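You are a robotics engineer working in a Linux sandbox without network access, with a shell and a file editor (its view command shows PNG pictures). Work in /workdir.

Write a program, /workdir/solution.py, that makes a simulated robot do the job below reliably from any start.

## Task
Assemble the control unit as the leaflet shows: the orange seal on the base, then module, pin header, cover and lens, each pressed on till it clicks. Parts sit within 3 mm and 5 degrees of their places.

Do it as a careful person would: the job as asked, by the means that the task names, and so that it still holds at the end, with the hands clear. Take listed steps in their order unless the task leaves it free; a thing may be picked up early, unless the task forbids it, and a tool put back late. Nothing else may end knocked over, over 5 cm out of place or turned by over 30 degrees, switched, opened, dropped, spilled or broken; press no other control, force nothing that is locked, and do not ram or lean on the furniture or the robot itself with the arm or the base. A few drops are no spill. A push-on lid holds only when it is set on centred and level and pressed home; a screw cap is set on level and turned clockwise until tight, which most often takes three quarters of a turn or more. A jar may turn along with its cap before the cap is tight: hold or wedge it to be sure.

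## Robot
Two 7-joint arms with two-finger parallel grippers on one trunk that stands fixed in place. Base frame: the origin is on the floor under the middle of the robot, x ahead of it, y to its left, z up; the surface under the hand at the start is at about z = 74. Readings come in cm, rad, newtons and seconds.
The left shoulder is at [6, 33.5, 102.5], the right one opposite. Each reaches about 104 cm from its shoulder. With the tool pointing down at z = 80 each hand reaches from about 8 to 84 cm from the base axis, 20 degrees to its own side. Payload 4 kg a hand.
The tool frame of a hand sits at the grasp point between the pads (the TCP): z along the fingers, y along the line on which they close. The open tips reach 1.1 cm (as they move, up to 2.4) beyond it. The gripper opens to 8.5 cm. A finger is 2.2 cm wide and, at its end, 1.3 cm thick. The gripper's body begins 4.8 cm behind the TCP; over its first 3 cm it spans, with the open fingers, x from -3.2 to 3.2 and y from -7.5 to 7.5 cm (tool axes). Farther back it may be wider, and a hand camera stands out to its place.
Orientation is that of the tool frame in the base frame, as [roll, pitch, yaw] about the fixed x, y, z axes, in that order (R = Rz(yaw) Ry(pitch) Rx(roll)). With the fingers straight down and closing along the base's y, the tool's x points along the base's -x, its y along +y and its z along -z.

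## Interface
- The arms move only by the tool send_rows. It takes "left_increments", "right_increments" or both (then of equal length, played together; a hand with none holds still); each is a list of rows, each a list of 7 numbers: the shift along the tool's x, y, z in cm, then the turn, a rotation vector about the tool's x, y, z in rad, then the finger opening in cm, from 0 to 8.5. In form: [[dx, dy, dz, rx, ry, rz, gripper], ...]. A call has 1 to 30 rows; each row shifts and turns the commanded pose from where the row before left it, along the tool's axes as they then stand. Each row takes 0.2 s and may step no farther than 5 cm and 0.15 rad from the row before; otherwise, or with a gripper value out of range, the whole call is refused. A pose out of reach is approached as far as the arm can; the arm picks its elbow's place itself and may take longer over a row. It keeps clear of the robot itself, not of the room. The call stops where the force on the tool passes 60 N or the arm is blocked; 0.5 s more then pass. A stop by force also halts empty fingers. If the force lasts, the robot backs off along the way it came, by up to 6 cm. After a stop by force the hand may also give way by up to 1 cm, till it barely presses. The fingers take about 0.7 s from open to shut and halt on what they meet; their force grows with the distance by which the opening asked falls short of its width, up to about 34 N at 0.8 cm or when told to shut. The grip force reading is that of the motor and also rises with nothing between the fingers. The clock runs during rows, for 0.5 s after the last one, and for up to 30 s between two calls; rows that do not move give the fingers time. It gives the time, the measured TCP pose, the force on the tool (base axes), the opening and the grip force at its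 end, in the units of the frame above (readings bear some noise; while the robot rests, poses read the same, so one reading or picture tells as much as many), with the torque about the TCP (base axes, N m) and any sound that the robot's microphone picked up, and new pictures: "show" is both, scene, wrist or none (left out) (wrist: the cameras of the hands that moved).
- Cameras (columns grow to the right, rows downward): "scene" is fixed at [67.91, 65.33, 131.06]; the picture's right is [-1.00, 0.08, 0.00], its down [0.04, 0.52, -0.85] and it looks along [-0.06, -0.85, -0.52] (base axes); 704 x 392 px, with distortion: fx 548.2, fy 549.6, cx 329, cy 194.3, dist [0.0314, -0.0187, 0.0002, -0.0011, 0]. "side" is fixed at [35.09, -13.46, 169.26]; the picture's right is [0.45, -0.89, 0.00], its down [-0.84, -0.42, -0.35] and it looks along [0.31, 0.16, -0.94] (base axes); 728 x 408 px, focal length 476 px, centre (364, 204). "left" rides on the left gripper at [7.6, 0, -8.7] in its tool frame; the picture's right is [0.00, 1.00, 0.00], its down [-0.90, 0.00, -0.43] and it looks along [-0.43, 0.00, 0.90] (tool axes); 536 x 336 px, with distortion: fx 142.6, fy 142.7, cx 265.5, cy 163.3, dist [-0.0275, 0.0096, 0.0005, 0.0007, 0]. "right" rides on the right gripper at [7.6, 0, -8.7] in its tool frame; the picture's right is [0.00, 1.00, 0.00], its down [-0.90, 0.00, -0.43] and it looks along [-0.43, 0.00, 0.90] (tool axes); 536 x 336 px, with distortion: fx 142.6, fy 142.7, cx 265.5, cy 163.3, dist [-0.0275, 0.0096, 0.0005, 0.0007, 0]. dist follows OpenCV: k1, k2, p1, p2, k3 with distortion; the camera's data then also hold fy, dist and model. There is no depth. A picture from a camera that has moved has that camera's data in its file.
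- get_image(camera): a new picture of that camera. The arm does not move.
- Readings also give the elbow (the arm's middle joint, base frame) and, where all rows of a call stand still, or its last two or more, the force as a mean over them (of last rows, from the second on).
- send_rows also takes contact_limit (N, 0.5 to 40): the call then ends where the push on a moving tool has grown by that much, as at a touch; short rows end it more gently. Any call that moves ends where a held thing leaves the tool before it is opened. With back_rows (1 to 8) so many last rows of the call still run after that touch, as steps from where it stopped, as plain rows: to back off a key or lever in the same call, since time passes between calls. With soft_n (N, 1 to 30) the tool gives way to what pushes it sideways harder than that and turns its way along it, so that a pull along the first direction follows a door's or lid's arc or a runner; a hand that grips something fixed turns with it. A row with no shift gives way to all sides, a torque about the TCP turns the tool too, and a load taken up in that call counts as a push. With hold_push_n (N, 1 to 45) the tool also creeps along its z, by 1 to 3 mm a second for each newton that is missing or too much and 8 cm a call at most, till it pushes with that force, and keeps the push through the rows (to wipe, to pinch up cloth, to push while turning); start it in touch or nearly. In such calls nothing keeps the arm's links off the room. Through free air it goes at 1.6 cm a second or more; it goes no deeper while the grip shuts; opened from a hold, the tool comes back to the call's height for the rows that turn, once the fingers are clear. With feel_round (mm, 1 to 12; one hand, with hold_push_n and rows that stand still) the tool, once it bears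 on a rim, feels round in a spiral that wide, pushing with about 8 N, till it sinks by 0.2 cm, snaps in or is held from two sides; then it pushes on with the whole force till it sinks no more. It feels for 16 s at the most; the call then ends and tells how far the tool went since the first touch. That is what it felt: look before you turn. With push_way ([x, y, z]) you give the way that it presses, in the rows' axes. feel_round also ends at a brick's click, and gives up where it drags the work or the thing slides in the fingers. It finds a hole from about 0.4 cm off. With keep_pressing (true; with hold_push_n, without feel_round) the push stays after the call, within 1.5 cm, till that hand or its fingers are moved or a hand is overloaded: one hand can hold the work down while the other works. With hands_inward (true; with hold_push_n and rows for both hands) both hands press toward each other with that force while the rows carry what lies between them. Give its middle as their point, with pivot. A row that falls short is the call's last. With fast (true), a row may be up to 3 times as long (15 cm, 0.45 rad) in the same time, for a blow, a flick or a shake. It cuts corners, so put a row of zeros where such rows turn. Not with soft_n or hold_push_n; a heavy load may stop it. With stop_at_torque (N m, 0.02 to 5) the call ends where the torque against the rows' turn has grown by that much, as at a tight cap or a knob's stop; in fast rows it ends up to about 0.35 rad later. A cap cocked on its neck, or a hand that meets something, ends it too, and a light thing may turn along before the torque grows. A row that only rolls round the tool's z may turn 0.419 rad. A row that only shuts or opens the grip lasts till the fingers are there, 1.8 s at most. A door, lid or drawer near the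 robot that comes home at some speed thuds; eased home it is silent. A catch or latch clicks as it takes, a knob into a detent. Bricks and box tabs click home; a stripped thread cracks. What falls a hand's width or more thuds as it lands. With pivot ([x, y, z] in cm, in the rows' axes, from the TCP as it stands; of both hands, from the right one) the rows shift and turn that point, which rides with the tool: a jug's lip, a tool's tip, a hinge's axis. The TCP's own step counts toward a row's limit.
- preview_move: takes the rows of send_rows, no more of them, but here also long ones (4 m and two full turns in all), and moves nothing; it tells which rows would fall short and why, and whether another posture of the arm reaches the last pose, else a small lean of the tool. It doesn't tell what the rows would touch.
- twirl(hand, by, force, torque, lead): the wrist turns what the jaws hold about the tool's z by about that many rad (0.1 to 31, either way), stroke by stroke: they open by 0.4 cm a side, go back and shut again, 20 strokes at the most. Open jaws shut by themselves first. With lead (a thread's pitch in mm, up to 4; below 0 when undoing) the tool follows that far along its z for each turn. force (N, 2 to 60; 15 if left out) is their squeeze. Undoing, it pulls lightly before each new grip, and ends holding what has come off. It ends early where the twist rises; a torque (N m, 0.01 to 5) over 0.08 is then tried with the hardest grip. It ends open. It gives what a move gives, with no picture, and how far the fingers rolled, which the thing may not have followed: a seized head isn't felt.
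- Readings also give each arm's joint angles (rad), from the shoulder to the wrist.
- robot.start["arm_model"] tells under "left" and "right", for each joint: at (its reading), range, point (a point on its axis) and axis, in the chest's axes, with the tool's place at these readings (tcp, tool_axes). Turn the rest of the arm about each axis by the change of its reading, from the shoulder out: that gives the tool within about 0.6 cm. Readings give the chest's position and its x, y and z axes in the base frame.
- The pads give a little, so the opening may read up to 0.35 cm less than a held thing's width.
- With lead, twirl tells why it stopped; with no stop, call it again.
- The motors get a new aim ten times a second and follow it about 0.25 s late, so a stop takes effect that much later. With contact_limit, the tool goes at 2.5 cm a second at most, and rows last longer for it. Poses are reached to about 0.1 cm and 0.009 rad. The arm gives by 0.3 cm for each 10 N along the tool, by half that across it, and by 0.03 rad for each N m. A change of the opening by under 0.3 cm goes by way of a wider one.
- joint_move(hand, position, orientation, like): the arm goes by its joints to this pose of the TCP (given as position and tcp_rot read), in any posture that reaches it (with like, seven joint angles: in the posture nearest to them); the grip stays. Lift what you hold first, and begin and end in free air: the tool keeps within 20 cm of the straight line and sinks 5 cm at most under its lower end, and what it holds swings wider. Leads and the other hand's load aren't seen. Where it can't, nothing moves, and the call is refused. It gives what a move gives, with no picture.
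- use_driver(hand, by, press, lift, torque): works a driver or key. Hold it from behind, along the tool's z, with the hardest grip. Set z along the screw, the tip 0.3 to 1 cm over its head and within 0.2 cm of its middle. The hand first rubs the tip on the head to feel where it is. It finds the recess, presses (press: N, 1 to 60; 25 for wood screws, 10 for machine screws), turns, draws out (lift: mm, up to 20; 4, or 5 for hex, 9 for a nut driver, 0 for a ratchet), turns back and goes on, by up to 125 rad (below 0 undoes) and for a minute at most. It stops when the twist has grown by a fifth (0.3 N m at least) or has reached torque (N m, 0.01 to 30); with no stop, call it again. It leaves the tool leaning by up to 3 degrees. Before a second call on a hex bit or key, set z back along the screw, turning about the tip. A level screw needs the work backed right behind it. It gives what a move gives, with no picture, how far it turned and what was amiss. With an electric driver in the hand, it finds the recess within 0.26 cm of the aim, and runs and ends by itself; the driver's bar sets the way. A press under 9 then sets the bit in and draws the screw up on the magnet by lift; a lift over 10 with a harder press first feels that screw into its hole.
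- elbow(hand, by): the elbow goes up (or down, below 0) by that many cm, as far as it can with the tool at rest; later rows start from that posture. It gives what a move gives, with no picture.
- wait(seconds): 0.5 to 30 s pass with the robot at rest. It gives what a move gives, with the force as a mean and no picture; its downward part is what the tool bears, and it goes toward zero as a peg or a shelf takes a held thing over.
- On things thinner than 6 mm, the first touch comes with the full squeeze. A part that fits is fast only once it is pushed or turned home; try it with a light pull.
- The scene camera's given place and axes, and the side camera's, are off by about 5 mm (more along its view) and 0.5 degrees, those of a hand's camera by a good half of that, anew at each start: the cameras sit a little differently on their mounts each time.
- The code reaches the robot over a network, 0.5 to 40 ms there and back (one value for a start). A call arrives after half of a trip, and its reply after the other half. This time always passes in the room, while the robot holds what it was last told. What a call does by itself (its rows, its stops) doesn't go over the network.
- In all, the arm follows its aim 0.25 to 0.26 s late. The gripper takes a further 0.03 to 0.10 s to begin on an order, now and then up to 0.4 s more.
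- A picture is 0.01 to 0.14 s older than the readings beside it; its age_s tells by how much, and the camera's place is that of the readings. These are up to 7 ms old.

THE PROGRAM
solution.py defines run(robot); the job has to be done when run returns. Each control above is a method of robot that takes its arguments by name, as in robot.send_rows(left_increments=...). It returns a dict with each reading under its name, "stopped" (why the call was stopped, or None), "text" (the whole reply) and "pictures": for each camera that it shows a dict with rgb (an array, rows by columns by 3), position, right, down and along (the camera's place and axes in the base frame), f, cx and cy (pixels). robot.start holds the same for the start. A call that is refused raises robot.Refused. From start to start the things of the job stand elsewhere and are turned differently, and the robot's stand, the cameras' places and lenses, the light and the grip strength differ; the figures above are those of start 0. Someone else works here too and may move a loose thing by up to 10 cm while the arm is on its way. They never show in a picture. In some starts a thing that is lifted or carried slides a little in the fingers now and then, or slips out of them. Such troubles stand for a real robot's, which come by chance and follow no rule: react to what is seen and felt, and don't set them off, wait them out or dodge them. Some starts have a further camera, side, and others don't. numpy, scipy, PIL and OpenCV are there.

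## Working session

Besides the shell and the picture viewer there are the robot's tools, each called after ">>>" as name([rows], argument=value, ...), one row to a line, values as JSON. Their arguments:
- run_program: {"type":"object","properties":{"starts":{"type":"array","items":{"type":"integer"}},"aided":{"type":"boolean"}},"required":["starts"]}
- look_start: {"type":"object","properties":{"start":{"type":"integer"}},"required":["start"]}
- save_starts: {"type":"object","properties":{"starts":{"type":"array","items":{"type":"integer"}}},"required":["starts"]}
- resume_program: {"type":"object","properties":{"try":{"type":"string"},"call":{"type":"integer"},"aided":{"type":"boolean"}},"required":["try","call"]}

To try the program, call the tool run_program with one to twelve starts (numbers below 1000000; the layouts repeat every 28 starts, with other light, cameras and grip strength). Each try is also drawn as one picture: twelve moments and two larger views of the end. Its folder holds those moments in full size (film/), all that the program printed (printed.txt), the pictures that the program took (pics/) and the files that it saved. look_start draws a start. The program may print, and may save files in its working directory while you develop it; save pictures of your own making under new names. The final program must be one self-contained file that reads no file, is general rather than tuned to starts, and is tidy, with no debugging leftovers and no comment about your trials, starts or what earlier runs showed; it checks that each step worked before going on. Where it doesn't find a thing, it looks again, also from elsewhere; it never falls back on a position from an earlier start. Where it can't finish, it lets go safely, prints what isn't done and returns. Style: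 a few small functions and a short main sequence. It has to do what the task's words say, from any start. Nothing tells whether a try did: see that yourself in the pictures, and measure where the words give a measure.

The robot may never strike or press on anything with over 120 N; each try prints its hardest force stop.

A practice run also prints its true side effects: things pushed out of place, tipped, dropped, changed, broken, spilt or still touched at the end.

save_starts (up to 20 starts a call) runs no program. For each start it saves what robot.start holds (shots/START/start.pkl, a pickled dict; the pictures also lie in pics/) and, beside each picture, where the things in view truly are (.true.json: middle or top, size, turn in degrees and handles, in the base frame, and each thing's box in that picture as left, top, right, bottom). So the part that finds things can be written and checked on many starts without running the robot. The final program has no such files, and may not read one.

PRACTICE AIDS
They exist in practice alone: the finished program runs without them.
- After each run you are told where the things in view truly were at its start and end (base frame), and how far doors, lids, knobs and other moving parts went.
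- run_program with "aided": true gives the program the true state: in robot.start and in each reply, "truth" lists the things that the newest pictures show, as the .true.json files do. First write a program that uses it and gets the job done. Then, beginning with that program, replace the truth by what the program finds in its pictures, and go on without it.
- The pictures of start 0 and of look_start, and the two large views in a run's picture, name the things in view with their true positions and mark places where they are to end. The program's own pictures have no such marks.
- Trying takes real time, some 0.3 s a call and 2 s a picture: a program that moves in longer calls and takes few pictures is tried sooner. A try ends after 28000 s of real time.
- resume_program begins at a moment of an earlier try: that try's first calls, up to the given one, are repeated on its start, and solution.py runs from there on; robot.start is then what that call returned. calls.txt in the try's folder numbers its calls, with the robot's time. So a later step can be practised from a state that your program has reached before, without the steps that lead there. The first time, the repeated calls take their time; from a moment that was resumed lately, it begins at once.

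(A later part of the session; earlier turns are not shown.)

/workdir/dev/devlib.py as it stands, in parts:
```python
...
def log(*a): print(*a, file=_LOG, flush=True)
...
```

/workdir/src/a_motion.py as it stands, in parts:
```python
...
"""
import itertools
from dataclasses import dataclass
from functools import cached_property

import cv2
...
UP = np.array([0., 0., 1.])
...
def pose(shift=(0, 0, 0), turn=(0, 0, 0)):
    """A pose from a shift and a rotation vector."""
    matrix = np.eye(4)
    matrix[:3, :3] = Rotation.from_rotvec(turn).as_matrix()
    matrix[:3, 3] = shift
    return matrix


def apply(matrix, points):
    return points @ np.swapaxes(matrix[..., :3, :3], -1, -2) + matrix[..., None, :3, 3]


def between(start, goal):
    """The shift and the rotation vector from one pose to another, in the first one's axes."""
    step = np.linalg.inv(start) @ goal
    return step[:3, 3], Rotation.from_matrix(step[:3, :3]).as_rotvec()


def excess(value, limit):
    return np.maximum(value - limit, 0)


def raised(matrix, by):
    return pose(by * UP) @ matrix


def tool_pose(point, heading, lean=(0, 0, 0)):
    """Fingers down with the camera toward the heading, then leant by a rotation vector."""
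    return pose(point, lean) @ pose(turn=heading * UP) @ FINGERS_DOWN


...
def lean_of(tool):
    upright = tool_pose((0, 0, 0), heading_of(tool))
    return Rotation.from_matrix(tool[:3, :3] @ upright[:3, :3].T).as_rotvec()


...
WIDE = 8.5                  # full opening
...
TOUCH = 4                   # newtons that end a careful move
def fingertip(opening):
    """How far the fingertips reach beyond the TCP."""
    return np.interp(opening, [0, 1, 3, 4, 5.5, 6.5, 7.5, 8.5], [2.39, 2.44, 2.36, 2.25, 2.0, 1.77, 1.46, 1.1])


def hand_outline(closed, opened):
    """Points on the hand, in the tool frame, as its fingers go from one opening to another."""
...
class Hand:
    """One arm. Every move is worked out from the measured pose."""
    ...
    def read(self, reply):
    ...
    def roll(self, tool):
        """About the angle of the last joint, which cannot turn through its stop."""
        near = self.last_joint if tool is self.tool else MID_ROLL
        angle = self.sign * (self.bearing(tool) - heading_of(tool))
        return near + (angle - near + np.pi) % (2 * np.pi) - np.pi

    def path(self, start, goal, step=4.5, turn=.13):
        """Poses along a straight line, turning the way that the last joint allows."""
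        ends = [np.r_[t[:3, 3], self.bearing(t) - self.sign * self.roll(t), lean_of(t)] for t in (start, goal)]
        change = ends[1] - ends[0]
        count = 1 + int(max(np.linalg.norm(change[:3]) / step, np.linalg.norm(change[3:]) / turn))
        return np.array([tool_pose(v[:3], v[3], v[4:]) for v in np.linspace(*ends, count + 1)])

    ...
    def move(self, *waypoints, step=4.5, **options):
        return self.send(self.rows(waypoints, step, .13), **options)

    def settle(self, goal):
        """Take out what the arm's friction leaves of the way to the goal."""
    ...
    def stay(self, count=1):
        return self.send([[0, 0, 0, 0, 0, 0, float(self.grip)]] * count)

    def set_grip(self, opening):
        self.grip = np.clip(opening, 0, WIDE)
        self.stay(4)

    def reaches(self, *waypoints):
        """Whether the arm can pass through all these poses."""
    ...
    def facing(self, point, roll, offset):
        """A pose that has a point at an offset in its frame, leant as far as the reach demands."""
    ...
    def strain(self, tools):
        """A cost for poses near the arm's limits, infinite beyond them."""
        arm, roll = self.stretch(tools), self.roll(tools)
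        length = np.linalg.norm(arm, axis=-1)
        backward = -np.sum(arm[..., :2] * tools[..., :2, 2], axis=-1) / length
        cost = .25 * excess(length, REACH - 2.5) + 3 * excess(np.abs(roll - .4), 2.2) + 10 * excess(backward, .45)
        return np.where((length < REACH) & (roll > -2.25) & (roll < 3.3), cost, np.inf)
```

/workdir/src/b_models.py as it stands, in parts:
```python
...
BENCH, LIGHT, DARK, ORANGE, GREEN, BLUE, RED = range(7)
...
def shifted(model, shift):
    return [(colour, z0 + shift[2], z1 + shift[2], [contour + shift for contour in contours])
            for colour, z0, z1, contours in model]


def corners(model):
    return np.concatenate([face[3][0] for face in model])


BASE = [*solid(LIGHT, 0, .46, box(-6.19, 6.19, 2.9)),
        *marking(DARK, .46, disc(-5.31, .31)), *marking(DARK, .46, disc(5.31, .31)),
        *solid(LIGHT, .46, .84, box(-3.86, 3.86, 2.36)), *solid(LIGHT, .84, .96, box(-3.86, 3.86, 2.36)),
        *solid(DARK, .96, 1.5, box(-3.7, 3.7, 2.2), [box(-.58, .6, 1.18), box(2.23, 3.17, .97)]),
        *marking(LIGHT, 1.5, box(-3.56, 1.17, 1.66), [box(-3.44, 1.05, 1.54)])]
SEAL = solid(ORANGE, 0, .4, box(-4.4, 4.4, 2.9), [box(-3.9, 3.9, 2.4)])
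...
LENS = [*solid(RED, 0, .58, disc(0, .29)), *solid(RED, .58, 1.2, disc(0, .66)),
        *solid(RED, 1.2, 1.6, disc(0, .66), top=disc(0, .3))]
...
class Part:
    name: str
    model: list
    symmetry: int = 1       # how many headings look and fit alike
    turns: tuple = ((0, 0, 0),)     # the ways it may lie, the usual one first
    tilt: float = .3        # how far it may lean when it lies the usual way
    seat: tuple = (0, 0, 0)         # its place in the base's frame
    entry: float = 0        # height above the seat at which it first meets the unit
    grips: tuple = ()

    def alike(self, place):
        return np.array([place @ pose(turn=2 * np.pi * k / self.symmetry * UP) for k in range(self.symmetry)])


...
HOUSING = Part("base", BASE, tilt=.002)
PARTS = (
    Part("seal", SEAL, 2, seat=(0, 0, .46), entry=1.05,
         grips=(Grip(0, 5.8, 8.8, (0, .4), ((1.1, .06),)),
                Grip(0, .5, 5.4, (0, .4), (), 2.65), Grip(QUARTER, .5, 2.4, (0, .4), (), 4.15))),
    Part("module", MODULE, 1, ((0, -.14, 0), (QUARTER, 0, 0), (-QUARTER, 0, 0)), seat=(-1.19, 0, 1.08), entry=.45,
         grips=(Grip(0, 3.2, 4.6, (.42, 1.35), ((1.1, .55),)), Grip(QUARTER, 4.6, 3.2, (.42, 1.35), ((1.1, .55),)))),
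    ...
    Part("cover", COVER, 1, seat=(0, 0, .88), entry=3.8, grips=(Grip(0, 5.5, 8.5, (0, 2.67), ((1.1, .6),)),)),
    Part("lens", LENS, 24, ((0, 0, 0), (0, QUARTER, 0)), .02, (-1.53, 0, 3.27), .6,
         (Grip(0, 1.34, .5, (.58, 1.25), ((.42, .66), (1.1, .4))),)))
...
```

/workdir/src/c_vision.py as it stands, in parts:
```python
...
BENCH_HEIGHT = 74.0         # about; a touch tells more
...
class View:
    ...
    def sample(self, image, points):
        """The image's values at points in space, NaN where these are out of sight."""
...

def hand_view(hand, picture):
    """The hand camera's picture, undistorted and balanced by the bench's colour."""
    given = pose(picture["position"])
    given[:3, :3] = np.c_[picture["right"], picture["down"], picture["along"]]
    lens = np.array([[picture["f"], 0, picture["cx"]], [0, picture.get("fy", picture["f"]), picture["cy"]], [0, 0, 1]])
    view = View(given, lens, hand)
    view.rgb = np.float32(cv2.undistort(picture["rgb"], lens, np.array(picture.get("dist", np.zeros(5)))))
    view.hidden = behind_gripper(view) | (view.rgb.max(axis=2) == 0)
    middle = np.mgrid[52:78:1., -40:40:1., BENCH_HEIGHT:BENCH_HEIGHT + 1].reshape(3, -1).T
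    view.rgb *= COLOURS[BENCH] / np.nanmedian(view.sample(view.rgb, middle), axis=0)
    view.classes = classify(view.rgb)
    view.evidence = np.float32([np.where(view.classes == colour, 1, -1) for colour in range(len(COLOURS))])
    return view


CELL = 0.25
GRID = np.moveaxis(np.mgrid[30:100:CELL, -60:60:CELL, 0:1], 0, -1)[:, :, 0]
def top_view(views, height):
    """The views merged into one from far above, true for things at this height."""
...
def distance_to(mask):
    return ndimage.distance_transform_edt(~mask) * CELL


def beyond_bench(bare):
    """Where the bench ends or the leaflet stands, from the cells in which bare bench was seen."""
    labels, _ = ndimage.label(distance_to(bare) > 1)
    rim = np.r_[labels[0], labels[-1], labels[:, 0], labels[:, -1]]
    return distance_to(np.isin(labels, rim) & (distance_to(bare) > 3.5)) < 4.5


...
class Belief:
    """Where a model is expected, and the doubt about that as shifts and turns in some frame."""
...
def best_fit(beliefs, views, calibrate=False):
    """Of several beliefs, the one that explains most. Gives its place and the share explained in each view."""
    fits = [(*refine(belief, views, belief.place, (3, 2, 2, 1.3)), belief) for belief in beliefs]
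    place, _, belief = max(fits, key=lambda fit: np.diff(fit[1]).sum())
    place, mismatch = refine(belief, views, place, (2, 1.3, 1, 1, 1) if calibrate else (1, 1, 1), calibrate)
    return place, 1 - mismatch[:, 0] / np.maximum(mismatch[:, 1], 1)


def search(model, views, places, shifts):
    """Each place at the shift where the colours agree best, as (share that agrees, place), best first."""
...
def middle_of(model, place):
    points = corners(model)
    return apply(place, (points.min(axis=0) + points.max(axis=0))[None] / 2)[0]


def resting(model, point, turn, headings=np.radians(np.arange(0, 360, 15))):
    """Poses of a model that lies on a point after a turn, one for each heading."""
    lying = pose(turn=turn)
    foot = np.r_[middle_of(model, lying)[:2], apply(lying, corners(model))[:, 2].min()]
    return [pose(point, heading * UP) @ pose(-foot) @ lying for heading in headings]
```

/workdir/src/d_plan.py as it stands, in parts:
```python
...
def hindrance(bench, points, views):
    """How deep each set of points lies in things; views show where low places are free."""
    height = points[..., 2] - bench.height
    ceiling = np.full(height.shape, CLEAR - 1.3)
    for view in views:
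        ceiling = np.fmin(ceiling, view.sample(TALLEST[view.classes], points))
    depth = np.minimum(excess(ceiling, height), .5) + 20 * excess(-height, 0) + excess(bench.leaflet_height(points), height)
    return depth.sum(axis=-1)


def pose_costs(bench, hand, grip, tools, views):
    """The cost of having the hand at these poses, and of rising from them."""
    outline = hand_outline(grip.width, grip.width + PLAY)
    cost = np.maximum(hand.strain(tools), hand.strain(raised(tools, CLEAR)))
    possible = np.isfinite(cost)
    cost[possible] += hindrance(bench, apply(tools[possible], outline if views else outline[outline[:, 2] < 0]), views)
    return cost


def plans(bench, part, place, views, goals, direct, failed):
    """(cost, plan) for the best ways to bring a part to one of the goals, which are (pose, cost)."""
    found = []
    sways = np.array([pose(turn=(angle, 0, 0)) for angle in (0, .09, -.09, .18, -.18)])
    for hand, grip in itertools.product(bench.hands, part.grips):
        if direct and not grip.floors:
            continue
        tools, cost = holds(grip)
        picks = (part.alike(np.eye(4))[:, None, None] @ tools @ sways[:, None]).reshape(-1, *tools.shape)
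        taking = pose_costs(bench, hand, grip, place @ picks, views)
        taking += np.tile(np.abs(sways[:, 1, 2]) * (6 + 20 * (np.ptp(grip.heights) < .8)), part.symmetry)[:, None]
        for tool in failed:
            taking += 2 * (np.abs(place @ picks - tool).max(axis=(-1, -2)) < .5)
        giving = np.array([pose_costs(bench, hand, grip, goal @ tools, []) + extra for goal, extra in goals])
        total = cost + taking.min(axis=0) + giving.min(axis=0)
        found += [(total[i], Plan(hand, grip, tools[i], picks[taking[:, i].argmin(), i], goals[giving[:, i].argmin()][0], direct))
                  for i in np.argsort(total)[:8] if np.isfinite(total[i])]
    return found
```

View /tmp/a.png

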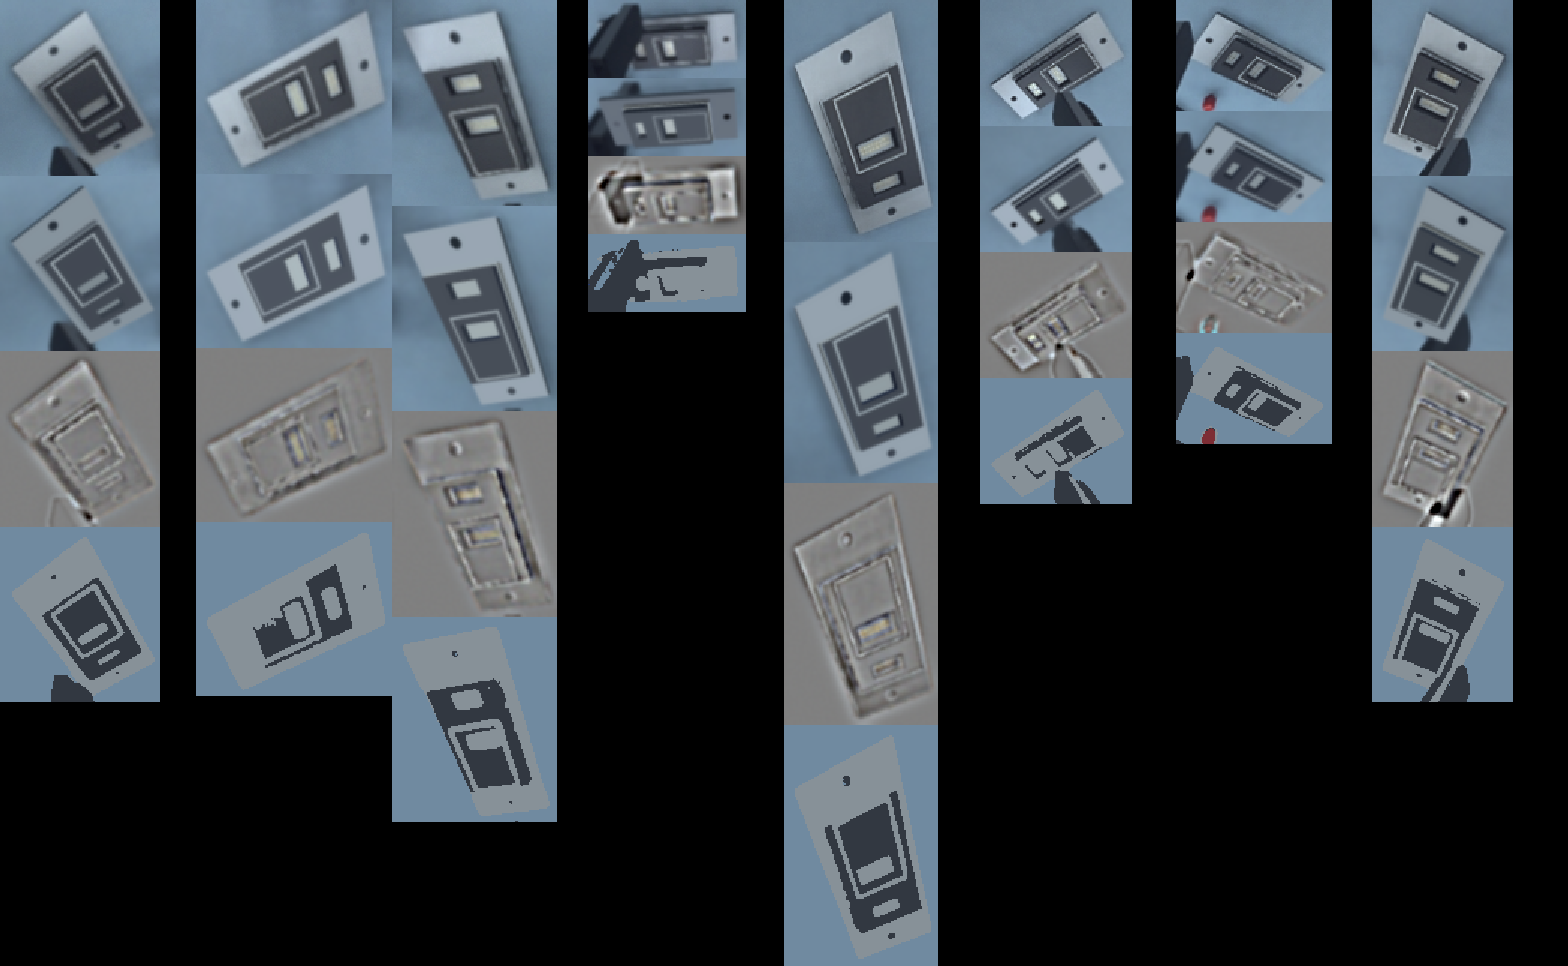

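View /tmp/b.png

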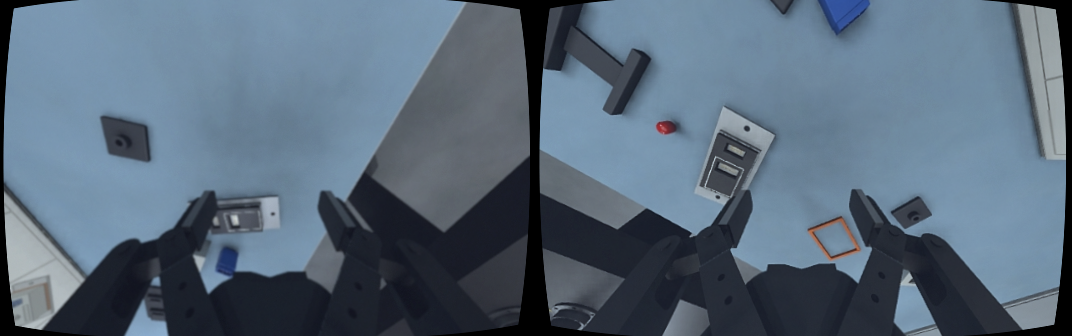

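```bash
cd /workdir && git mv src/d_plan.py src/e_plan.py && cat > src/d_bench.py <<'EOF'


# ---------------------------------------------------------------- finding things

CLEAR = 5.5                 # height above the bench at which hands and parts travel
ENOUGH = .45                # share of a picture's detail that a model must explain
SURVEY = ((57, 18, -2.9), (66, 10, 0), (62, 9, 1.4))    # x, y and heading of the left hand; the right one mirrors them


class Setback(Exception):
    """A step did not work out."""


class Bench:
    """The hands, and what they have found out about the bench and the things on it."""

    def __init__(self, robot):
        self.hands = [Hand(robot, side) for side in ("left", "right")]
        self.height = BENCH_HEIGHT
        self.overview = []                              # the views of the last survey
        self.room = np.zeros(GRID.shape[:2])            # from each cell to the next thing or edge
        self.beyond = np.zeros(GRID.shape[:2])          # how far each cell lies beyond the usable bench
        self.points = {}                                # where each thing was last seen or let go
        self.base, self.base_views = None, []
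        self.fitted = []

    @property
    def clicks(self):
        return sum(hand.clicks for hand in self.hands)

    def nearest(self, point):
        return self.hands[int(point[1] < 0)]

    def overhang(self, points):
        """How far each point reaches into the space of the leaflet, which leans back from its foot."""
        cells = np.clip((points[..., :2] - GRID[0, 0, :2]) / CELL, 0, np.array(self.beyond.shape) - 1).astype(int)
        depth = self.beyond[cells[..., 0], cells[..., 1]] * (points[..., 0] > 65)
        return excess(depth, .45 * excess(points[..., 2], self.height))

    def unit(self, *more):
        """The model of the base with the parts that are on it."""
        parts = [*self.fitted, *more]
        hidden = "module" if any(part.name == "cover" for part in parts) else None
        return BASE + [face for part in parts if part.name != hidden for face in shifted(part.model, part.seat)]


def travel(bench, hand, goal, **options):
    """Go to a pose, or as near as keeps the hand and its load above all things and clear of the leaflet."""
    outline = hand_outline(hand.opening, hand.opening)
    if hand.task:
        outline = np.r_[outline, apply(np.linalg.inv(hand.task.hold), corners(hand.task.part.model))]

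    def clearing(tools):
        points = apply(tools, outline)
        points[..., 2] += (lift := excess(bench.height + CLEAR, points[..., 2].min()))
        return pose((-bench.overhang(points).max(), 0, lift))

    for other in bench.hands:
        if other is not hand and np.linalg.norm(between(other.tool, other.home)[0]) > 3:
            travel(bench, other, other.home)
    goal = clearing(goal) @ goal
    for _ in range(3):
        start = raised(hand.tool, clearing(hand.tool)[2, 3])
        detour = clearing(hand.path(start, goal))
        waypoints = [start, detour @ start, detour @ goal, goal] if np.abs(detour[:3, 3]).max() > .3 else [start, goal]
        arrived = hand.move(*waypoints, step=2.5 if hand.task else 4.5)
        check_grip(bench, hand)
        if arrived:
            return
    if np.linalg.norm(hand.tool[:3, 3] - goal[:3, 3]) > 3:
        raise Setback(f"the {hand.side} hand does not get to {goal[:3, 3].round()}")


def check_grip(bench, hand):
    if hand.task and hand.opening < hand.task.grip.width - .6:
        part, hand.task = hand.task.part, None
        bench.points[part.name] = np.r_[hand.tool[:2, 3], bench.height + 1]
        raise Setback(f"the {part.name} is not in the fingers")


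def look(bench, hand, tool):
    travel(bench, hand, tool)
    return hand_view(hand)


def survey(bench):
    """Look the whole bench over with both hands."""
    bench.overview = [look(bench, hand, tool_pose((x, y * hand.sign, bench.height + 20), heading * hand.sign))
                      for hand in bench.hands for x, y, heading in SURVEY]
    bare = top_view(bench.overview, bench.height).evidence[BENCH] > 0
    bench.room, bench.beyond = distance_to(~bare), distance_to(~beyond_bench(bare))


def free_spots(bench, radius):
    """Points on the bench with that much room round them, nearest to the middle of both arms' reach first."""
    points = GRID[bench.room > min(radius, bench.room.max() - .5)] + bench.height * UP
    for taken in bench.points.values():
        points = points[np.linalg.norm(points - taken, axis=1) >= min(radius + 4, np.linalg.norm(points - taken, axis=1).max())]
    return points[np.argsort(np.linalg.norm(points[:, :2] - (58, 0), axis=1))]


def feel_height(bench):
    """Touch the bench with closed fingers where it is bare."""
    point = free_spots(bench, 6)[0]
    hand = bench.nearest(point)
    touch = hand.facing(point, 2, fingertip(0) * UP)
    travel(bench, hand, touch)
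    hand.set_grip(0)
    if hand.move(raised(touch, 1.5), step=1, contact_limit=TOUCH):
        hand.move(raised(touch, -1.5), step=.1, contact_limit=TOUCH)
    height = apply(hand.tool, hand_outline(0, 0))[:, 2].min()
    log('felt', hand.side, point, '%.3f' % height, hand.force, np.degrees(lean_of(hand.tool)))  # DEV
    if abs(height - bench.height) < 1:
        bench.height = apply(hand.tool, fingertip(0) * UP[None])[0, 2]
    travel(bench, hand, hand.tool)
    hand.set_grip(WIDE)


def spot(bench, model, views, wrong):
    """The point at which views from afar seem to show a model, other than the wrong ones."""
    level = bench.height + .65 * corners(model)[:, 2].max()
    points = GRID[(bench.beyond < 2) & (GRID[..., 0] > 38)]
    for point in wrong:
        points = points[np.linalg.norm(points[:, :2] - point[:2], axis=1) > 2.5]
    places = resting(model, GRID[100, 200] + bench.height * UP, (0, 0, 0))
    _, place = search(model, [top_view(views, level)], places, points - GRID[100, 200])[0]
    return middle_of(model, place)


def lay(bench, part, place):
    """A fitted place made to rest on the bench, where it nearly does."""
    upright = pose(middle_of(part.model, place))
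    for turn in part.turns:
        up = (place @ np.linalg.inv(pose(turn=turn)))[:3, 2]
        lean = np.cross(up, UP)
        if np.linalg.norm(lean) < .04 and up[2] > 0:
            place = upright @ pose(turn=lean) @ np.linalg.inv(upright) @ place
    gap = apply(place, corners(part.model))[:, 2].min() - bench.height
    return raised(place, -gap) if gap < .2 else place


def measure(bench, part, models, views, point, calibrate):
    """The place of a part that close views show near a point, and the share of each view that it explains."""
    flat = part is HOUSING
    shifts = np.mgrid[-3:3.01:.15, -3:3.01:.15, 0:.1 if flat else 3.6:.5].reshape(3, -1).T
    beliefs = []
    for model, turn in itertools.product(models, part.turns):
        headings = np.radians(np.arange(0, 360 / (1 if turn != part.turns[0] else part.symmetry), 15))
        found = search(model, views, resting(model, np.r_[point[:2], bench.height], turn, headings), shifts)
        best = found[0][1]
        middle = pose(middle_of(model, best))
        places = [place for _, place in found[:3 if turn == part.turns[0] else 1]]
        tilt = part.tilt if turn == part.turns[0] else .1
        doubt = (2, 2, .005 if flat else 1, tilt, tilt, .3)
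        if len(headings) > 12:
            places.append(middle @ pose(turn=np.pi * UP) @ np.linalg.inv(middle) @ best)
        beliefs += [Belief(model, place, doubt) for place in places]
    return best_fit(beliefs, views, calibrate)


def locate(bench, part, models, hand=None, calibrate=False):
    """Find a thing and measure its place from close by. Gives the place and the views."""
    holding, wrong = hand and hand.task, []
    point = bench.points.get(part.name)
    if point is None:
        point = spot(bench, models[0], bench.overview, wrong)
    for attempt in range(3 if holding else 8):
        viewer = hand or bench.nearest(point)
        if holding:
            rolls, offset = [viewer.roll(viewer.task.goal @ viewer.task.hold)], np.array([7, 0, 9])
        else:
            rolls, offset = np.array([-1.3, .55, 2.4]) + .2 * (attempt % 3), 6.5 * UP
        rolls = rolls[::1 if viewer.roll(viewer.tool) < .5 else -1]
        views = [look(bench, viewer, viewer.facing(point, roll, offset)) for roll in rolls]
        if calibrate:
            viewer.mount = np.eye(4)
        place, shares = measure(bench, part, models, views, point, calibrate)
        report(bench, 'locate', part, place, shares, views)  # DEV
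        if (shares.min() if calibrate else np.median(shares)) > ENOUGH:
            bench.points[part.name] = middle_of(part.model, place)
            return lay(bench, part, place), views
        if attempt % 3 == 1 and not holding:
            survey(bench)
        if attempt % 3 != 1 or holding:
            wrong = wrong[-1:] + [point] * (attempt > 0)
        point = spot(bench, models[0], views if attempt == 0 or holding else bench.overview, wrong)
    raise Setback(f"the {part.name} is not to be seen")


def locate_unit(bench, hand=None, maybe=None, calibrate=False):
    """Measure the base's place; one more part may be on it by now."""
    models = [bench.unit()] + ([bench.unit(maybe)] if maybe else [])
    bench.base, views = locate(bench, HOUSING, models, hand, calibrate)
    bench.base_views = views if len(views) > 1 else bench.base_views
EOF
cat > src/e_plan.py <<'EOF'


# ---------------------------------------------------------------- choosing a grasp

LEANS = np.radians([0, 6, -6, 12, -12, 18, -18, 25, -25, 33, -33, 42, -42, 52, -52, 62, -62, 70, -70])
TALLEST = np.array([0, 3.1, 1.35, 2, 3.1, 4.7, 3])     # what each colour can reach above the bench
PLAY = 1.3                  # how much wider than the part the fingers come down
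DETOUR = 2.5                # the cost of setting a part down on the way


@dataclass
class Plan:
    part: Part
    hand: Hand
    grip: Grip
    hold: np.ndarray        # the tool in the part's frame
    pick: np.ndarray        # the same as it takes hold
    goal: np.ndarray        # where the part is to go
    direct: bool            # onto the unit, or else to a better place on the bench


def holds(grip):
    """Tool poses in the part's frame that leave room at the seat, and a cost for each."""
    face = np.stack(np.meshgrid(np.linspace(-.5, .5, 45) * grip.length, 0, np.linspace(*grip.heights, 12)), -1).reshape(-1, 3)
    reach = max(grip.length / 2 - 1.2, .6)
    found = []
    for lean, along, lift in itertools.product(LEANS, np.linspace(-reach, reach, 7), (0, .3, .7)):
        floors = grip.floors or ((1.1, grip.heights[0] + .06),)
        tip = max(height + min(1.1 * abs(np.sin(lean)), (half + along * np.sign(lean)) * abs(np.tan(lean)) if half < 1 else 9)
                  for half, height in floors)
        pad = tool_pose((along, 0, tip + lift), 0, (0, lean, 0))
        x, _, z = apply(np.linalg.inv(pad), face).T
        touching = face[(np.abs(x) < 1.05) & (z < 0) & (z > -3.7)]
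        if len(touching):
            tool = pose(turn=grip.heading * UP) @ pose((0, grip.aside, 0)) @ pad @ pose((0, 0, -fingertip(grip.width)))
            offset = abs(touching[:, 0].mean()) + .2 * abs(along) + grip.aside
            found += [(tool @ pose(turn=flip * UP), len(touching), offset, abs(lean)) for flip in (0, np.pi)]
    tools, area, offset, lean = map(np.array, zip(*found))
    cost = 4 * (1 - area / area.max()) ** 2 + .25 * offset + lean * (.7 + .5 * lean)
    return tools[cost < 4], cost[cost < 4]


def unit_height(bench, points):
    """How high the unit stands at each point, NaN beside it."""
    local = apply(np.linalg.inv(bench.base), points)[..., :2]
    heights = np.full(local.shape[:-1], np.nan)
    over = (np.abs(local) < corners(BASE).max(axis=0)[:2]).all(axis=-1)
    near, tops = local[over], 0
    for _, _, top, (contour, *_) in bench.unit():
        if np.ptp(contour[:, 2]) == 0:
            tops = np.maximum(tops, top * ((near >= contour.min(axis=0)[:2]) & (near <= contour.max(axis=0)[:2])).all(axis=-1))
    heights[over] = tops
    return heights


def hindrance(bench, points, views):
    """How deep each set of points lies in things; views show where low places are free."""
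    height = points[..., 2] - bench.height
    low = height < CLEAR - .7
    ceiling = np.full(low.sum(), CLEAR - .7)
    for view in views:
        ceiling = np.fmin(ceiling, view.sample(TALLEST[view.classes], points[low]))
    unit = unit_height(bench, points[low])
    depth = 20 * excess(-height, 0) + 2 * bench.overhang(points)
    depth[low] += np.minimum(excess(np.where(np.isnan(unit), ceiling, unit), height[low]), .5)
    return depth.sum(axis=-1)


def pose_costs(bench, hand, grip, tools, views):
    """The cost of having the hand at these poses, and of rising from them."""
    cost = np.maximum(hand.strain(tools), hand.strain(raised(tools, CLEAR)))
    possible = np.isfinite(cost)
    cost[possible] += hindrance(bench, apply(tools[possible], hand_outline(grip.width, grip.width + PLAY)), views)
    return cost


def plans(bench, part, place, views, goals, direct, failed):
    """(cost, plan) for the best ways to bring a part to one of the goals, which are (pose, cost)."""
    found = []
    sways = np.array([pose(turn=(angle, 0, 0)) for angle in (0, .09, -.09, .18, -.18)])
    for hand, grip in itertools.product(bench.hands, part.grips):
        if direct and not grip.floors:
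            continue
        tools, cost = holds(grip)
        picks = (part.alike(np.eye(4))[:, None, None] @ tools @ sways[:, None]).reshape(-1, *tools.shape)
        taking = pose_costs(bench, hand, grip, place @ picks, views)
        taking += np.tile(np.abs(sways[:, 1, 2]) * (6 + 20 * (np.ptp(grip.heights) < .8)), part.symmetry)[:, None]
        for tool in failed:
            taking += .7 * (np.abs(place @ picks - tool).max(axis=(-1, -2)) < .5)
        giving = np.array([pose_costs(bench, hand, grip, goal @ tools, bench.base_views if direct else bench.overview) + extra
                           for goal, extra in goals])
        total = cost + taking.min(axis=0) + giving.min(axis=0)
        found += [(total[i], Plan(part, hand, grip, tools[i], picks[taking[:, i].argmin(), i], goals[giving[:, i].argmin()][0], direct))
                  for i in np.argsort(total)[:8] if np.isfinite(total[i])]
    return found


def rests(bench, part):
    """Poses on the free bench for a part, with a cost that is least when it is turned as on the unit."""
    point = free_spots(bench, np.abs(corners(part.model)[:, :2]).max() + 2.5)[0]
    turns = np.arange(-6, 6) * np.pi / 6
    poses = resting(part.model, point, part.turns[0], np.arctan2(bench.base[1, 0], bench.base[0, 0]) + turns)
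    return list(zip(poses, DETOUR + .2 * np.abs(turns)))


def choose(bench, part, place, views, failed, relayed):
    """The best plan that the arm can follow."""
    seats = [(seat, 0) for seat in part.alike(bench.base @ pose(part.seat))]
    options = plans(bench, part, place, views, seats, True, failed)
    if min((cost for cost, _ in options), default=np.inf) > DETOUR + 1 + 5 * relayed:
        survey(bench)
        options += plans(bench, part, place, views, rests(bench, part), False, failed)
    for cost, plan in sorted(options, key=lambda option: option[0]):
        pick, put = place @ plan.pick, plan.goal @ plan.hold
        travel(bench, plan.hand, plan.hand.tool)
        if plan.hand.reaches(raised(pick, CLEAR), pick, raised(pick, CLEAR), raised(put, CLEAR), put):
            report_plan(cost, plan, place)  # DEV
            return plan
    raise Setback(f"no hand can take the {part.name} as it lies")
EOF
cat > src/f_main.py <<'EOF'


# ---------------------------------------------------------------- assembling

BACK = pose((0, 0, -2.5))   # the last stretch of the way to a part runs along the fingers
FIRM = 9                    # newtons that press a part home
ATTEMPTS = 8                # for each part


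def take(bench, plan, place):
    """Look at a part once more from just above it, and close the fingers on it."""
    hand, part = plan.hand, plan.part
    view = look(bench, hand, place @ plan.pick @ BACK)
    place, shares = best_fit([Belief(part.model, place, (.2, .2, .01, .005, .005, .05))], [view])
    report(bench, 'hover', part, place, shares, [view])  # DEV
    if shares[0] < .7 * ENOUGH:
        raise Setback(f"the {part.name} is no longer where it was")
    grasp = place @ plan.pick
    hand.set_grip(plan.grip.width + PLAY)
    for goal, step in ((grasp @ BACK, .6), (grasp @ pose((0, 0, -.6)), .3), (grasp, .15)):
        hand.move(goal, step=step, contact_limit=TOUCH)
        if np.linalg.norm(between(hand.tool, goal)[0]) > .4:
            raise Setback(f"something is in the way to the {part.name}")
        hand.settle(goal)
    hand.set_grip(plan.grip.width - 1)
    log('  took %.2f' % hand.opening, between(grasp, hand.tool)[0], hand.force)  # DEV
    if abs(hand.opening - plan.grip.width + .1) > .4:
        raise Setback(f"the fingers missed the {part.name}")
    hand.task = plan
    hand.move(raised(hand.tool, 1.5), step=.5)


def inspect(bench, hand):
    """Measure how the part sits in the fingers."""
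    plan, view = hand.task, hand_view(hand)
    check_grip(bench, hand)
    pads = hand.tool @ pose((0, 0, fingertip(plan.grip.width) - .3))
    expected = hand.tool @ np.linalg.inv(plan.hold)
    beliefs = [Belief(plan.part.model, pads @ pose(turn=(0, angle, 0)) @ np.linalg.inv(pads) @ expected,
                      (.5, .05, .15, .03, .15, .03), pads) for angle in (0,)]
    place, shares = best_fit(beliefs, [view])
    report(bench, 'in hand', plan.part, place, shares, [view], expected)  # DEV
    if shares[0] > .5 * ENOUGH:
        plan.hold = np.linalg.inv(place) @ hand.tool


def push(hand, goal, height, force):
    """Go down from a height above a pose till the push is that firm. Gives the height that is left."""
    hand.stay(2)
    idle = hand.force[2]
    for level in np.arange(height - .4, -.9, -.4):
        missing = force - (hand.force[2] - idle)
        if missing < 2 or not hand.move(raised(goal, level), step=.1, contact_limit=min(missing, force)):
            break
    log('  pushed', between(goal, hand.tool)[0], '%.1f' % (hand.force[2] - idle), hand.clicks, hand.reply['stopped'])  # DEV
    return hand.tool[2, 3] - goal[2, 3]


def insert(bench, hand):
    """Press the part in the hand onto its seat."""
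    plan, clicks = hand.task, hand.clicks
    part, hover = plan.part, plan.part.entry + .6
    for attempt in range(4):
        locate_unit(bench, hand)
        inspect(bench, hand)
        plan.goal = min(part.alike(bench.base @ pose(part.seat)), key=lambda seat: np.linalg.norm(between(seat, plan.goal)[1]))
        travel(bench, hand, plan.goal @ plan.hold)
        hand.move(raised(plan.goal @ plan.hold, hover + .3), step=.6, contact_limit=TOUCH)
        inspect(bench, hand)
        hand.move(raised(plan.goal @ plan.hold, hover), step=.6, contact_limit=TOUCH)
        hand.settle(raised(plan.goal @ plan.hold, hover))
        left = push(hand, plan.goal @ plan.hold, hover, FIRM)
        if hand.clicks > clicks or (not part.clicks and abs(left) < .25):
            return
        check_grip(bench, hand)
        hand.move(raised(hand.tool, hover), step=.5)
    raise Setback(f"the {part.name} does not go home")


def set_down(bench, hand):
    """Stand the part in the hand on the bench."""
    plan = hand.task
    travel(bench, hand, plan.goal @ plan.hold)
    inspect(bench, hand)
    if hand.move(raised(plan.goal @ plan.hold, .8), step=.6, contact_limit=TOUCH):
        push(hand, plan.goal @ plan.hold, .8, 3)


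def let_go(bench, hand):
    """Open the fingers a little, draw them out and rise."""
    if hand.task:
        bench.points[hand.task.part.name] = middle_of(hand.task.part.model, hand.tool @ np.linalg.inv(hand.task.hold))
    hand.task = None
    if hand.grip < WIDE:
        if hand.grip < hand.opening - .3:
            hand.set_grip(hand.opening + PLAY)
        hand.move(hand.tool @ BACK, step=.6)
        travel(bench, hand, hand.tool)
        hand.set_grip(WIDE)


def put_away(bench, hand):
    """Free a hand after a setback, setting down what it still holds."""
    if hand.task:
        plan = hand.task
        plan.goal, _ = min(rests(bench, plan.part), key=lambda rest: rest[1] + pose_costs(
            bench, hand, plan.grip, (rest[0] @ plan.hold)[None], bench.overview)[0])
        with suppress(Setback):
            set_down(bench, hand)
    let_go(bench, hand)


def sits(bench, part):
    """Whether the part is seen at its seat."""
    locate_unit(bench, maybe=part)
    seat = bench.base @ pose(part.seat)
    place, shares = best_fit([Belief(part.model, seat, (.3, .3, .3, part.tilt / 3, part.tilt / 3, .1))], bench.base_views)
    shift, turn = between(seat, place)
    report(bench, 'sits', part, place, shares, bench.base_views, seat)  # DEV
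    return np.median(shares) > .7 * ENOUGH and np.linalg.norm(shift) < .25 and np.linalg.norm(turn) < .07


def press(bench, part):
    """Press on a part that stands on its seat, with closed fingers."""
    top = apply(bench.base @ pose(part.seat), corners(part.model)[:, 2].max() * UP[None])[0]
    hand = bench.nearest(top)
    tool = hand.facing(top, 1.5, fingertip(0) * UP)
    travel(bench, hand, raised(tool, 1))
    hand.set_grip(0)
    hand.move(raised(tool, 1), step=.6, contact_limit=TOUCH)
    push(hand, tool, 1, FIRM + 4)
    hand.move(raised(tool, 2), step=.6)
    hand.set_grip(WIDE)


def install(bench, part):
    """Bring a part onto the unit; True once it is heard and seen to be home."""
    clicks, failed, relayed = bench.clicks, [], False
    for _ in range(ATTEMPTS):
        try:
            place, views = locate(bench, part, [part.model])
            plan = choose(bench, part, place, views, failed, relayed)
            failed.append(place @ plan.pick)
            relayed = not plan.direct
            take(bench, plan, place)
            (insert if plan.direct else set_down)(bench, plan.hand)
            let_go(bench, plan.hand)
        except Setback as setback:
            print(f"Trying again: {setback}.")
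            log('SETBACK', setback)  # DEV
            for hand in bench.hands:
                put_away(bench, hand)
        if sits(bench, part):
            if part.clicks and bench.clicks == clicks:
                press(bench, part)
            return True
    return False


def run(robot):
    bench = Bench(robot)
    start(bench, robot)  # DEV
    try:
        for hand in bench.hands:
            hand.move(hand.home)
        survey(bench)
        feel_height(bench)
        for hand in bench.hands:
            locate_unit(bench, hand, calibrate=True)
        for part in PARTS:
            if not install(bench, part):
                break
            bench.fitted.append(part)
    except Setback as setback:
        print(f"Stopping: {setback}.")
    for hand in bench.hands:
        with suppress(Setback):
            put_away(bench, hand)
            travel(bench, hand, hand.home)
    missing = [part.name for part in PARTS[len(bench.fitted):]]
    print(f"Not fitted: {', '.join(missing)}." if missing else "The control unit is assembled.")
    finish(bench)  # DEV
EOF
python3 - <<'EOF'
s=open('/workdir/src/a_motion.py').read()
s=s.replace("import itertools\nfrom dataclasses import dataclass\nfrom functools import cached_property\n","import itertools\nfrom contextlib import suppress\nfrom dataclasses import dataclass\n")
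open('/workdir/src/a_motion.py','w').write(s)
s=open('/workdir/src/b_models.py').read()
s=s.replace("    grips: tuple = ()\n","    grips: tuple = ()\n    clicks: bool = True\n")
s=s.replace("""Part("seal", SEAL, 2, seat=(0, 0, .46), entry=1.05,""","""Part("seal", SEAL, 2, seat=(0, 0, .46), entry=1.05, clicks=False,""")
s=s.replace("""Part("lens", LENS, 24,""","""Part("lens", LENS, 12,""")
open('/workdir/src/b_models.py','w').write(s)
s=open('/workdir/src/c_vision.py').read()
s=s.replace('''def hand_view(hand, picture):
    """The hand camera's picture, undistorted and balanced by the bench's colour."""
''','''def hand_view(hand, picture=None):  # DEV signature
    """A picture from the hand's camera, undistorted and balanced by the bench's colour."""
    if picture is None:  # DEV
        hand.stay()
        picture = seen(hand, hand.robot.get_image(camera=hand.side))["pictures"][hand.side]
''')
open('/workdir/src/c_vision.py','w').write(s)
EOF
```

```text
bash: git: command not found
```

```bash
cd /workdir && ls src; rm -f .gitignore; mkdir -p old && mv src/d_plan.py old/ ; cat > src/d_bench.py <<'EOF'


# ---------------------------------------------------------------- finding things

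CLEAR = 5.5                 # height above the bench at which hands and parts travel
ENOUGH = .45                # share of a picture's detail that a model must explain
SURVEY = ((57, 18, -2.9), (66, 10, 0), (62, 9, 1.4))    # x, y and heading of the left hand; the right one mirrors them


class Setback(Exception):
    """A step did not work out."""


class Bench:
    """The hands, and what they have found out about the bench and the things on it."""

    def __init__(self, robot):
        self.hands = [Hand(robot, side) for side in ("left", "right")]
        self.height = BENCH_HEIGHT
        self.overview = []                              # the views of the last survey
        self.room = np.zeros(GRID.shape[:2])            # from each cell to the next thing or edge
        self.beyond = np.zeros(GRID.shape[:2])          # how far each cell lies beyond the usable bench
        self.points = {}                                # where each thing was last seen or let go
        self.base, self.base_views = None, []
        self.fitted = []

    @property
    def clicks(self):
        return sum(hand.clicks for hand in self.hands)

    def nearest(self, point):
        return self.hands[int(point[1] < 0)]

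    def overhang(self, points):
        """How far each point reaches into the space of the leaflet, which leans back from its foot."""
        cells = np.clip((points[..., :2] - GRID[0, 0, :2]) / CELL, 0, np.array(self.beyond.shape) - 1).astype(int)
        depth = self.beyond[cells[..., 0], cells[..., 1]] * (points[..., 0] > 65)
        return excess(depth, .45 * excess(points[..., 2], self.height))

    def unit(self, *more):
        """The model of the base with the parts that are on it."""
        parts = [*self.fitted, *more]
        hidden = "module" if any(part.name == "cover" for part in parts) else None
        return BASE + [face for part in parts if part.name != hidden for face in shifted(part.model, part.seat)]


def travel(bench, hand, goal):
    """Go to a pose, or as near as keeps the hand and its load above all things and clear of the leaflet."""
    outline = hand_outline(hand.opening, hand.opening)
    if hand.task:
        outline = np.r_[outline, apply(np.linalg.inv(hand.task.hold), corners(hand.task.part.model))]

    def clearing(tools):
        points = apply(tools, outline)
        lift = excess(bench.height + CLEAR, points[..., 2].min())
        return pose((-bench.overhang(points + lift * UP).max(), 0, lift))

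    for other in bench.hands:
        if other is not hand and np.linalg.norm(between(other.tool, other.home)[0]) > 3:
            travel(bench, other, other.home)
    goal = clearing(goal) @ goal
    for _ in range(3):
        start = raised(hand.tool, clearing(hand.tool)[2, 3])
        detour = clearing(hand.path(start, goal))
        waypoints = [start, detour @ start, detour @ goal, goal] if np.abs(detour[:3, 3]).max() > .3 else [start, goal]
        arrived = hand.move(*waypoints, step=2.5 if hand.task else 4.5)
        check_grip(bench, hand)
        if arrived:
            return
    if np.linalg.norm(hand.tool[:3, 3] - goal[:3, 3]) > 3:
        raise Setback(f"the {hand.side} hand does not get to {goal[:3, 3].round()}")


def check_grip(bench, hand):
    if hand.task and hand.opening < hand.task.grip.width - .6:
        part, hand.task = hand.task.part, None
        bench.points[part.name] = np.r_[hand.tool[:2, 3], bench.height + 1]
        raise Setback(f"the {part.name} is not in the fingers")


def look(bench, hand, tool):
    travel(bench, hand, tool)
    return hand_view(hand)


def survey(bench):
    """Look the whole bench over with both hands."""
    bench.overview = [look(bench, hand, tool_pose((x, y * hand.sign, bench.height + 20), heading * hand.sign))
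                      for hand in bench.hands for x, y, heading in SURVEY]
    bare = top_view(bench.overview, bench.height).evidence[BENCH] > 0
    bench.room, bench.beyond = distance_to(~bare), distance_to(~beyond_bench(bare))


def free_spots(bench, radius):
    """Points on the bench with that much room round them, nearest to the middle of both arms' reach first."""
    points = GRID[bench.room > min(radius, bench.room.max() - .5)] + bench.height * UP
    for taken in bench.points.values():
        distance = np.linalg.norm(points - taken, axis=1)
        points = points[distance >= min(radius + 4, distance.max())]
    return points[np.argsort(np.linalg.norm(points[:, :2] - (58, 0), axis=1))]


def feel_height(bench):
    """Touch the bench with closed fingers where it is bare."""
    point = free_spots(bench, 6)[0]
    hand = bench.nearest(point)
    touch = hand.facing(point, 2, fingertip(0) * UP)
    travel(bench, hand, touch)
    hand.set_grip(0)
    if hand.move(raised(touch, 1.5), step=1, contact_limit=TOUCH):
        hand.move(raised(touch, -1.5), step=.1, contact_limit=TOUCH)
    height = apply(hand.tool, fingertip(0) * UP[None])[0, 2]
    log('felt', hand.side, point, '%.3f' % height, hand.force, np.degrees(lean_of(hand.tool)))  # DEV
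    if abs(height - bench.height) < 1:
        bench.height = height
    travel(bench, hand, hand.tool)
    hand.set_grip(WIDE)


def spot(bench, model, views, wrong):
    """The point at which views from afar seem to show a model, other than the wrong ones."""
    level = bench.height + .65 * corners(model)[:, 2].max()
    points = GRID[(bench.beyond < 2) & (GRID[..., 0] > 38)]
    for point in wrong:
        points = points[np.linalg.norm(points[:, :2] - point[:2], axis=1) > 2.5]
    places = resting(model, GRID[100, 200] + bench.height * UP, (0, 0, 0))
    _, place = search(model, [top_view(views, level)], places, points - GRID[100, 200])[0]
    return middle_of(model, place)


def lay(bench, part, place):
    """A fitted place made to rest on the bench, where it nearly does."""
    middle = pose(middle_of(part.model, place))
    for turn in part.turns:
        up = (place @ np.linalg.inv(pose(turn=turn)))[:3, 2]
        lean = np.cross(up, UP)
        if np.linalg.norm(lean) < .04 and up[2] > 0:
            place = middle @ pose(turn=lean) @ np.linalg.inv(middle) @ place
    gap = apply(place, corners(part.model))[:, 2].min() - bench.height
    return raised(place, -gap) if gap < .2 else place


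def measure(bench, part, models, views, point, calibrate):
    """The place of a part that close views show near a point, and the share of each view that it explains."""
    flat = part is HOUSING
    shifts = np.mgrid[-3:3.01:.15, -3:3.01:.15, 0:.1 if flat else 3.6:.5].reshape(3, -1).T
    beliefs = []
    for model, turn in itertools.product(models, part.turns):
        usual = turn == part.turns[0]
        headings = np.radians(np.arange(0, 360 / (part.symmetry if usual else 1), 15))
        found = search(model, views, resting(model, np.r_[point[:2], bench.height], turn, headings), shifts)
        places = [place for _, place in found[:3 if usual else 1]]
        if len(headings) > 12:
            middle = pose(middle_of(model, places[0]))
            places.append(middle @ pose(turn=np.pi * UP) @ np.linalg.inv(middle) @ places[0])
        tilt = part.tilt if usual else .1
        beliefs += [Belief(model, place, (2, 2, .005 if flat else 1, tilt, tilt, .3)) for place in places]
    return best_fit(beliefs, views, calibrate)


def locate(bench, part, models, hand=None, calibrate=False):
    """Find a thing and measure its place from close by. Gives the place and the views."""
    holding, wrong = hand and hand.task, []
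    point = bench.points.get(part.name)
    if point is None:
        point = spot(bench, models[0], bench.overview, wrong)
    for attempt in range(3 if holding else 8):
        viewer = hand or bench.nearest(point)
        if holding:
            rolls, offset = [viewer.roll(viewer.task.goal @ viewer.task.hold)], np.array([7, 0, 9])
        else:
            rolls, offset = np.array([-1.3, .55, 2.4]) + .2 * (attempt % 3), 6.5 * UP
        rolls = rolls[::1 if viewer.roll(viewer.tool) < .5 else -1]
        views = [look(bench, viewer, viewer.facing(point, roll, offset)) for roll in rolls]
        if calibrate:
            viewer.mount = np.eye(4)
        place, shares = measure(bench, part, models, views, point, calibrate)
        report(bench, 'locate', part, place, shares, views)  # DEV
        if (shares.min() if calibrate else np.median(shares)) > ENOUGH:
            bench.points[part.name] = middle_of(part.model, place)
            return lay(bench, part, place), views
        if attempt % 3 == 1 and not holding:
            survey(bench)
        elif attempt:
            wrong = wrong[-1:] + [point]
        point = spot(bench, models[0], views if attempt == 0 or holding else bench.overview, wrong)
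    raise Setback(f"the {part.name} is not to be seen")


def locate_unit(bench, hand=None, maybe=None, calibrate=False):
    """Measure the base's place; one more part may be on it by now."""
    models = [bench.unit()] + ([bench.unit(maybe)] if maybe else [])
    bench.base, views = locate(bench, HOUSING, models, hand, calibrate)
    bench.base_views = views if len(views) > 1 else bench.base_views
EOF
cat > dev/devlib.py <<'EOF'

# ---- dev only
import pickle, time
np.set_printoptions(precision=2, suppress=True, linewidth=170)
_LOG = open('log.txt', 'w'); _T0 = time.time(); _TRUTH = {}; _PICS = []; _REC = []; _B = []
NAMES = {'base':'housing base','seal':'frame seal','module':'driver module','header':'pin header','cover':'housing cover','lens':'signal lens'}
HALF = {'base':.74,'seal':.2,'module':.9,'header':1.77,'cover':1.48,'lens':.85}
def log(*a): print(*a, file=_LOG, flush=True)
def things(r):
    t = r.get('truth')
    if isinstance(t, dict): t = t.get('things', t)
    return {x['name']: x for x in t} if t else {}
def start(bench, robot):
    _B.append(bench); _TRUTH.update(things(robot.start))
def note(hand):
    r = hand.reply
    extra = [l for l in r['text'].split('\n') if not l.startswith(('left_', 'right_', 'chest', 'time_s')) and 'joints allow' not in l and l.strip()]
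    if extra: log('    >', hand.side, '%.0fs' % r['time_s'], hand.tool[:3, 3], ' | '.join(extra)[:230])
def seen(hand, reply):
    for n, t in things(reply).items():
        o = _TRUTH.get(n)
        if o and np.linalg.norm(np.subtract(o['centre'], t['centre'])) > .6 and not (hand.task and NAMES[hand.task.part.name] == n):
            log('    moved', n, o['centre'], '->', t['centre'], t['yaw'], t['tilt'])
    _TRUTH.update(things(reply))
    p = dict(reply['pictures'][hand.side]); p['rgb'] = cv2.imencode('.png', p['rgb'])[1]
    _PICS.append(dict(side=hand.side, tool=hand.tool.copy(), pic=p, truth=dict(_TRUTH), opening=hand.opening, grip=hand.grip, q=hand.reply[hand.side + '_joint angles']))
    return reply
def report(bench, tag, part, place, shares, views, expected=None):
    mid = middle_of(part.model, place); yaw = np.degrees(np.arctan2(place[1, 0], place[0, 0])); tilt = np.degrees(np.arccos(np.clip(place[2, 2], -1, 1)))
    s = '%-7s %-6s %s #%d at %s yaw %.0f tilt %.1f share %s' % (tag, part.name, views[0].hand.side[0], len(_PICS) - 1, mid, yaw, tilt, shares)
    t = _TRUTH.get(NAMES[part.name])
    if t:
        per = 360 / part.symmetry
        s += ' | err %s yaw %.0f true tilt %d' % (apply(place, HALF[part.name] * UP[None])[0] - t['centre'], (yaw - t['yaw'] + per / 2) % per - per / 2, t['tilt'])
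    if expected is not None:
        d = between(expected, place); s += ' | vs expected %s %s' % (d[0], np.degrees(d[1]).round(1))
    log(s)
    _REC.append(dict(tag=tag, part=part.name, place=place, shares=shares, last=len(_PICS) - 1, n=len(views), mount=views[0].hand.mount.copy(), expected=expected, fitted=len(bench.fitted), height=bench.height))
def report_plan(cost, plan, place):
    k, g = place @ plan.pick, plan.goal @ plan.hold
    log('PLAN %s cost %.2f %s width %.1f hold %s lean %.0f/%.0f roll %.1f/%.1f direct %s  [%.0fs real]' % (plan.part.name, cost, plan.hand.side, plan.grip.width, plan.hold[:3, 3], np.degrees(np.linalg.norm(lean_of(k))), np.degrees(np.linalg.norm(lean_of(g))), plan.hand.roll(k), plan.hand.roll(g), plan.direct, time.time() - _T0))
def finish(bench):
    log('END real %.0fs cpu %.0fs sim %.0fs pictures %d' % (time.time() - _T0, time.process_time(), max(h.reply['time_s'] for h in bench.hands), len(_PICS)))
    pickle.dump((_PICS, _REC), open('rec.pkl', 'wb'))
EOF
cat > build.sh <<'EOF'
#!/bin/bash
# dev build
cd /workdir; cat src/a_motion.py src/b_models.py src/c_vision.py src/d_bench.py src/e_plan.py src/f_main.py dev/devlib.py $@ > solution.py; python3 -m py_compile solution.py && wc -l solution.py
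EOF
chmod +x build.sh; ./build.sh; python3 -m pyflakes solution.py 2>/dev/null | head
```

```text
a_motion.py
b_models.py
c_vision.py
d_plan.py
e_plan.py
f_main.py
1099 solution.py
```

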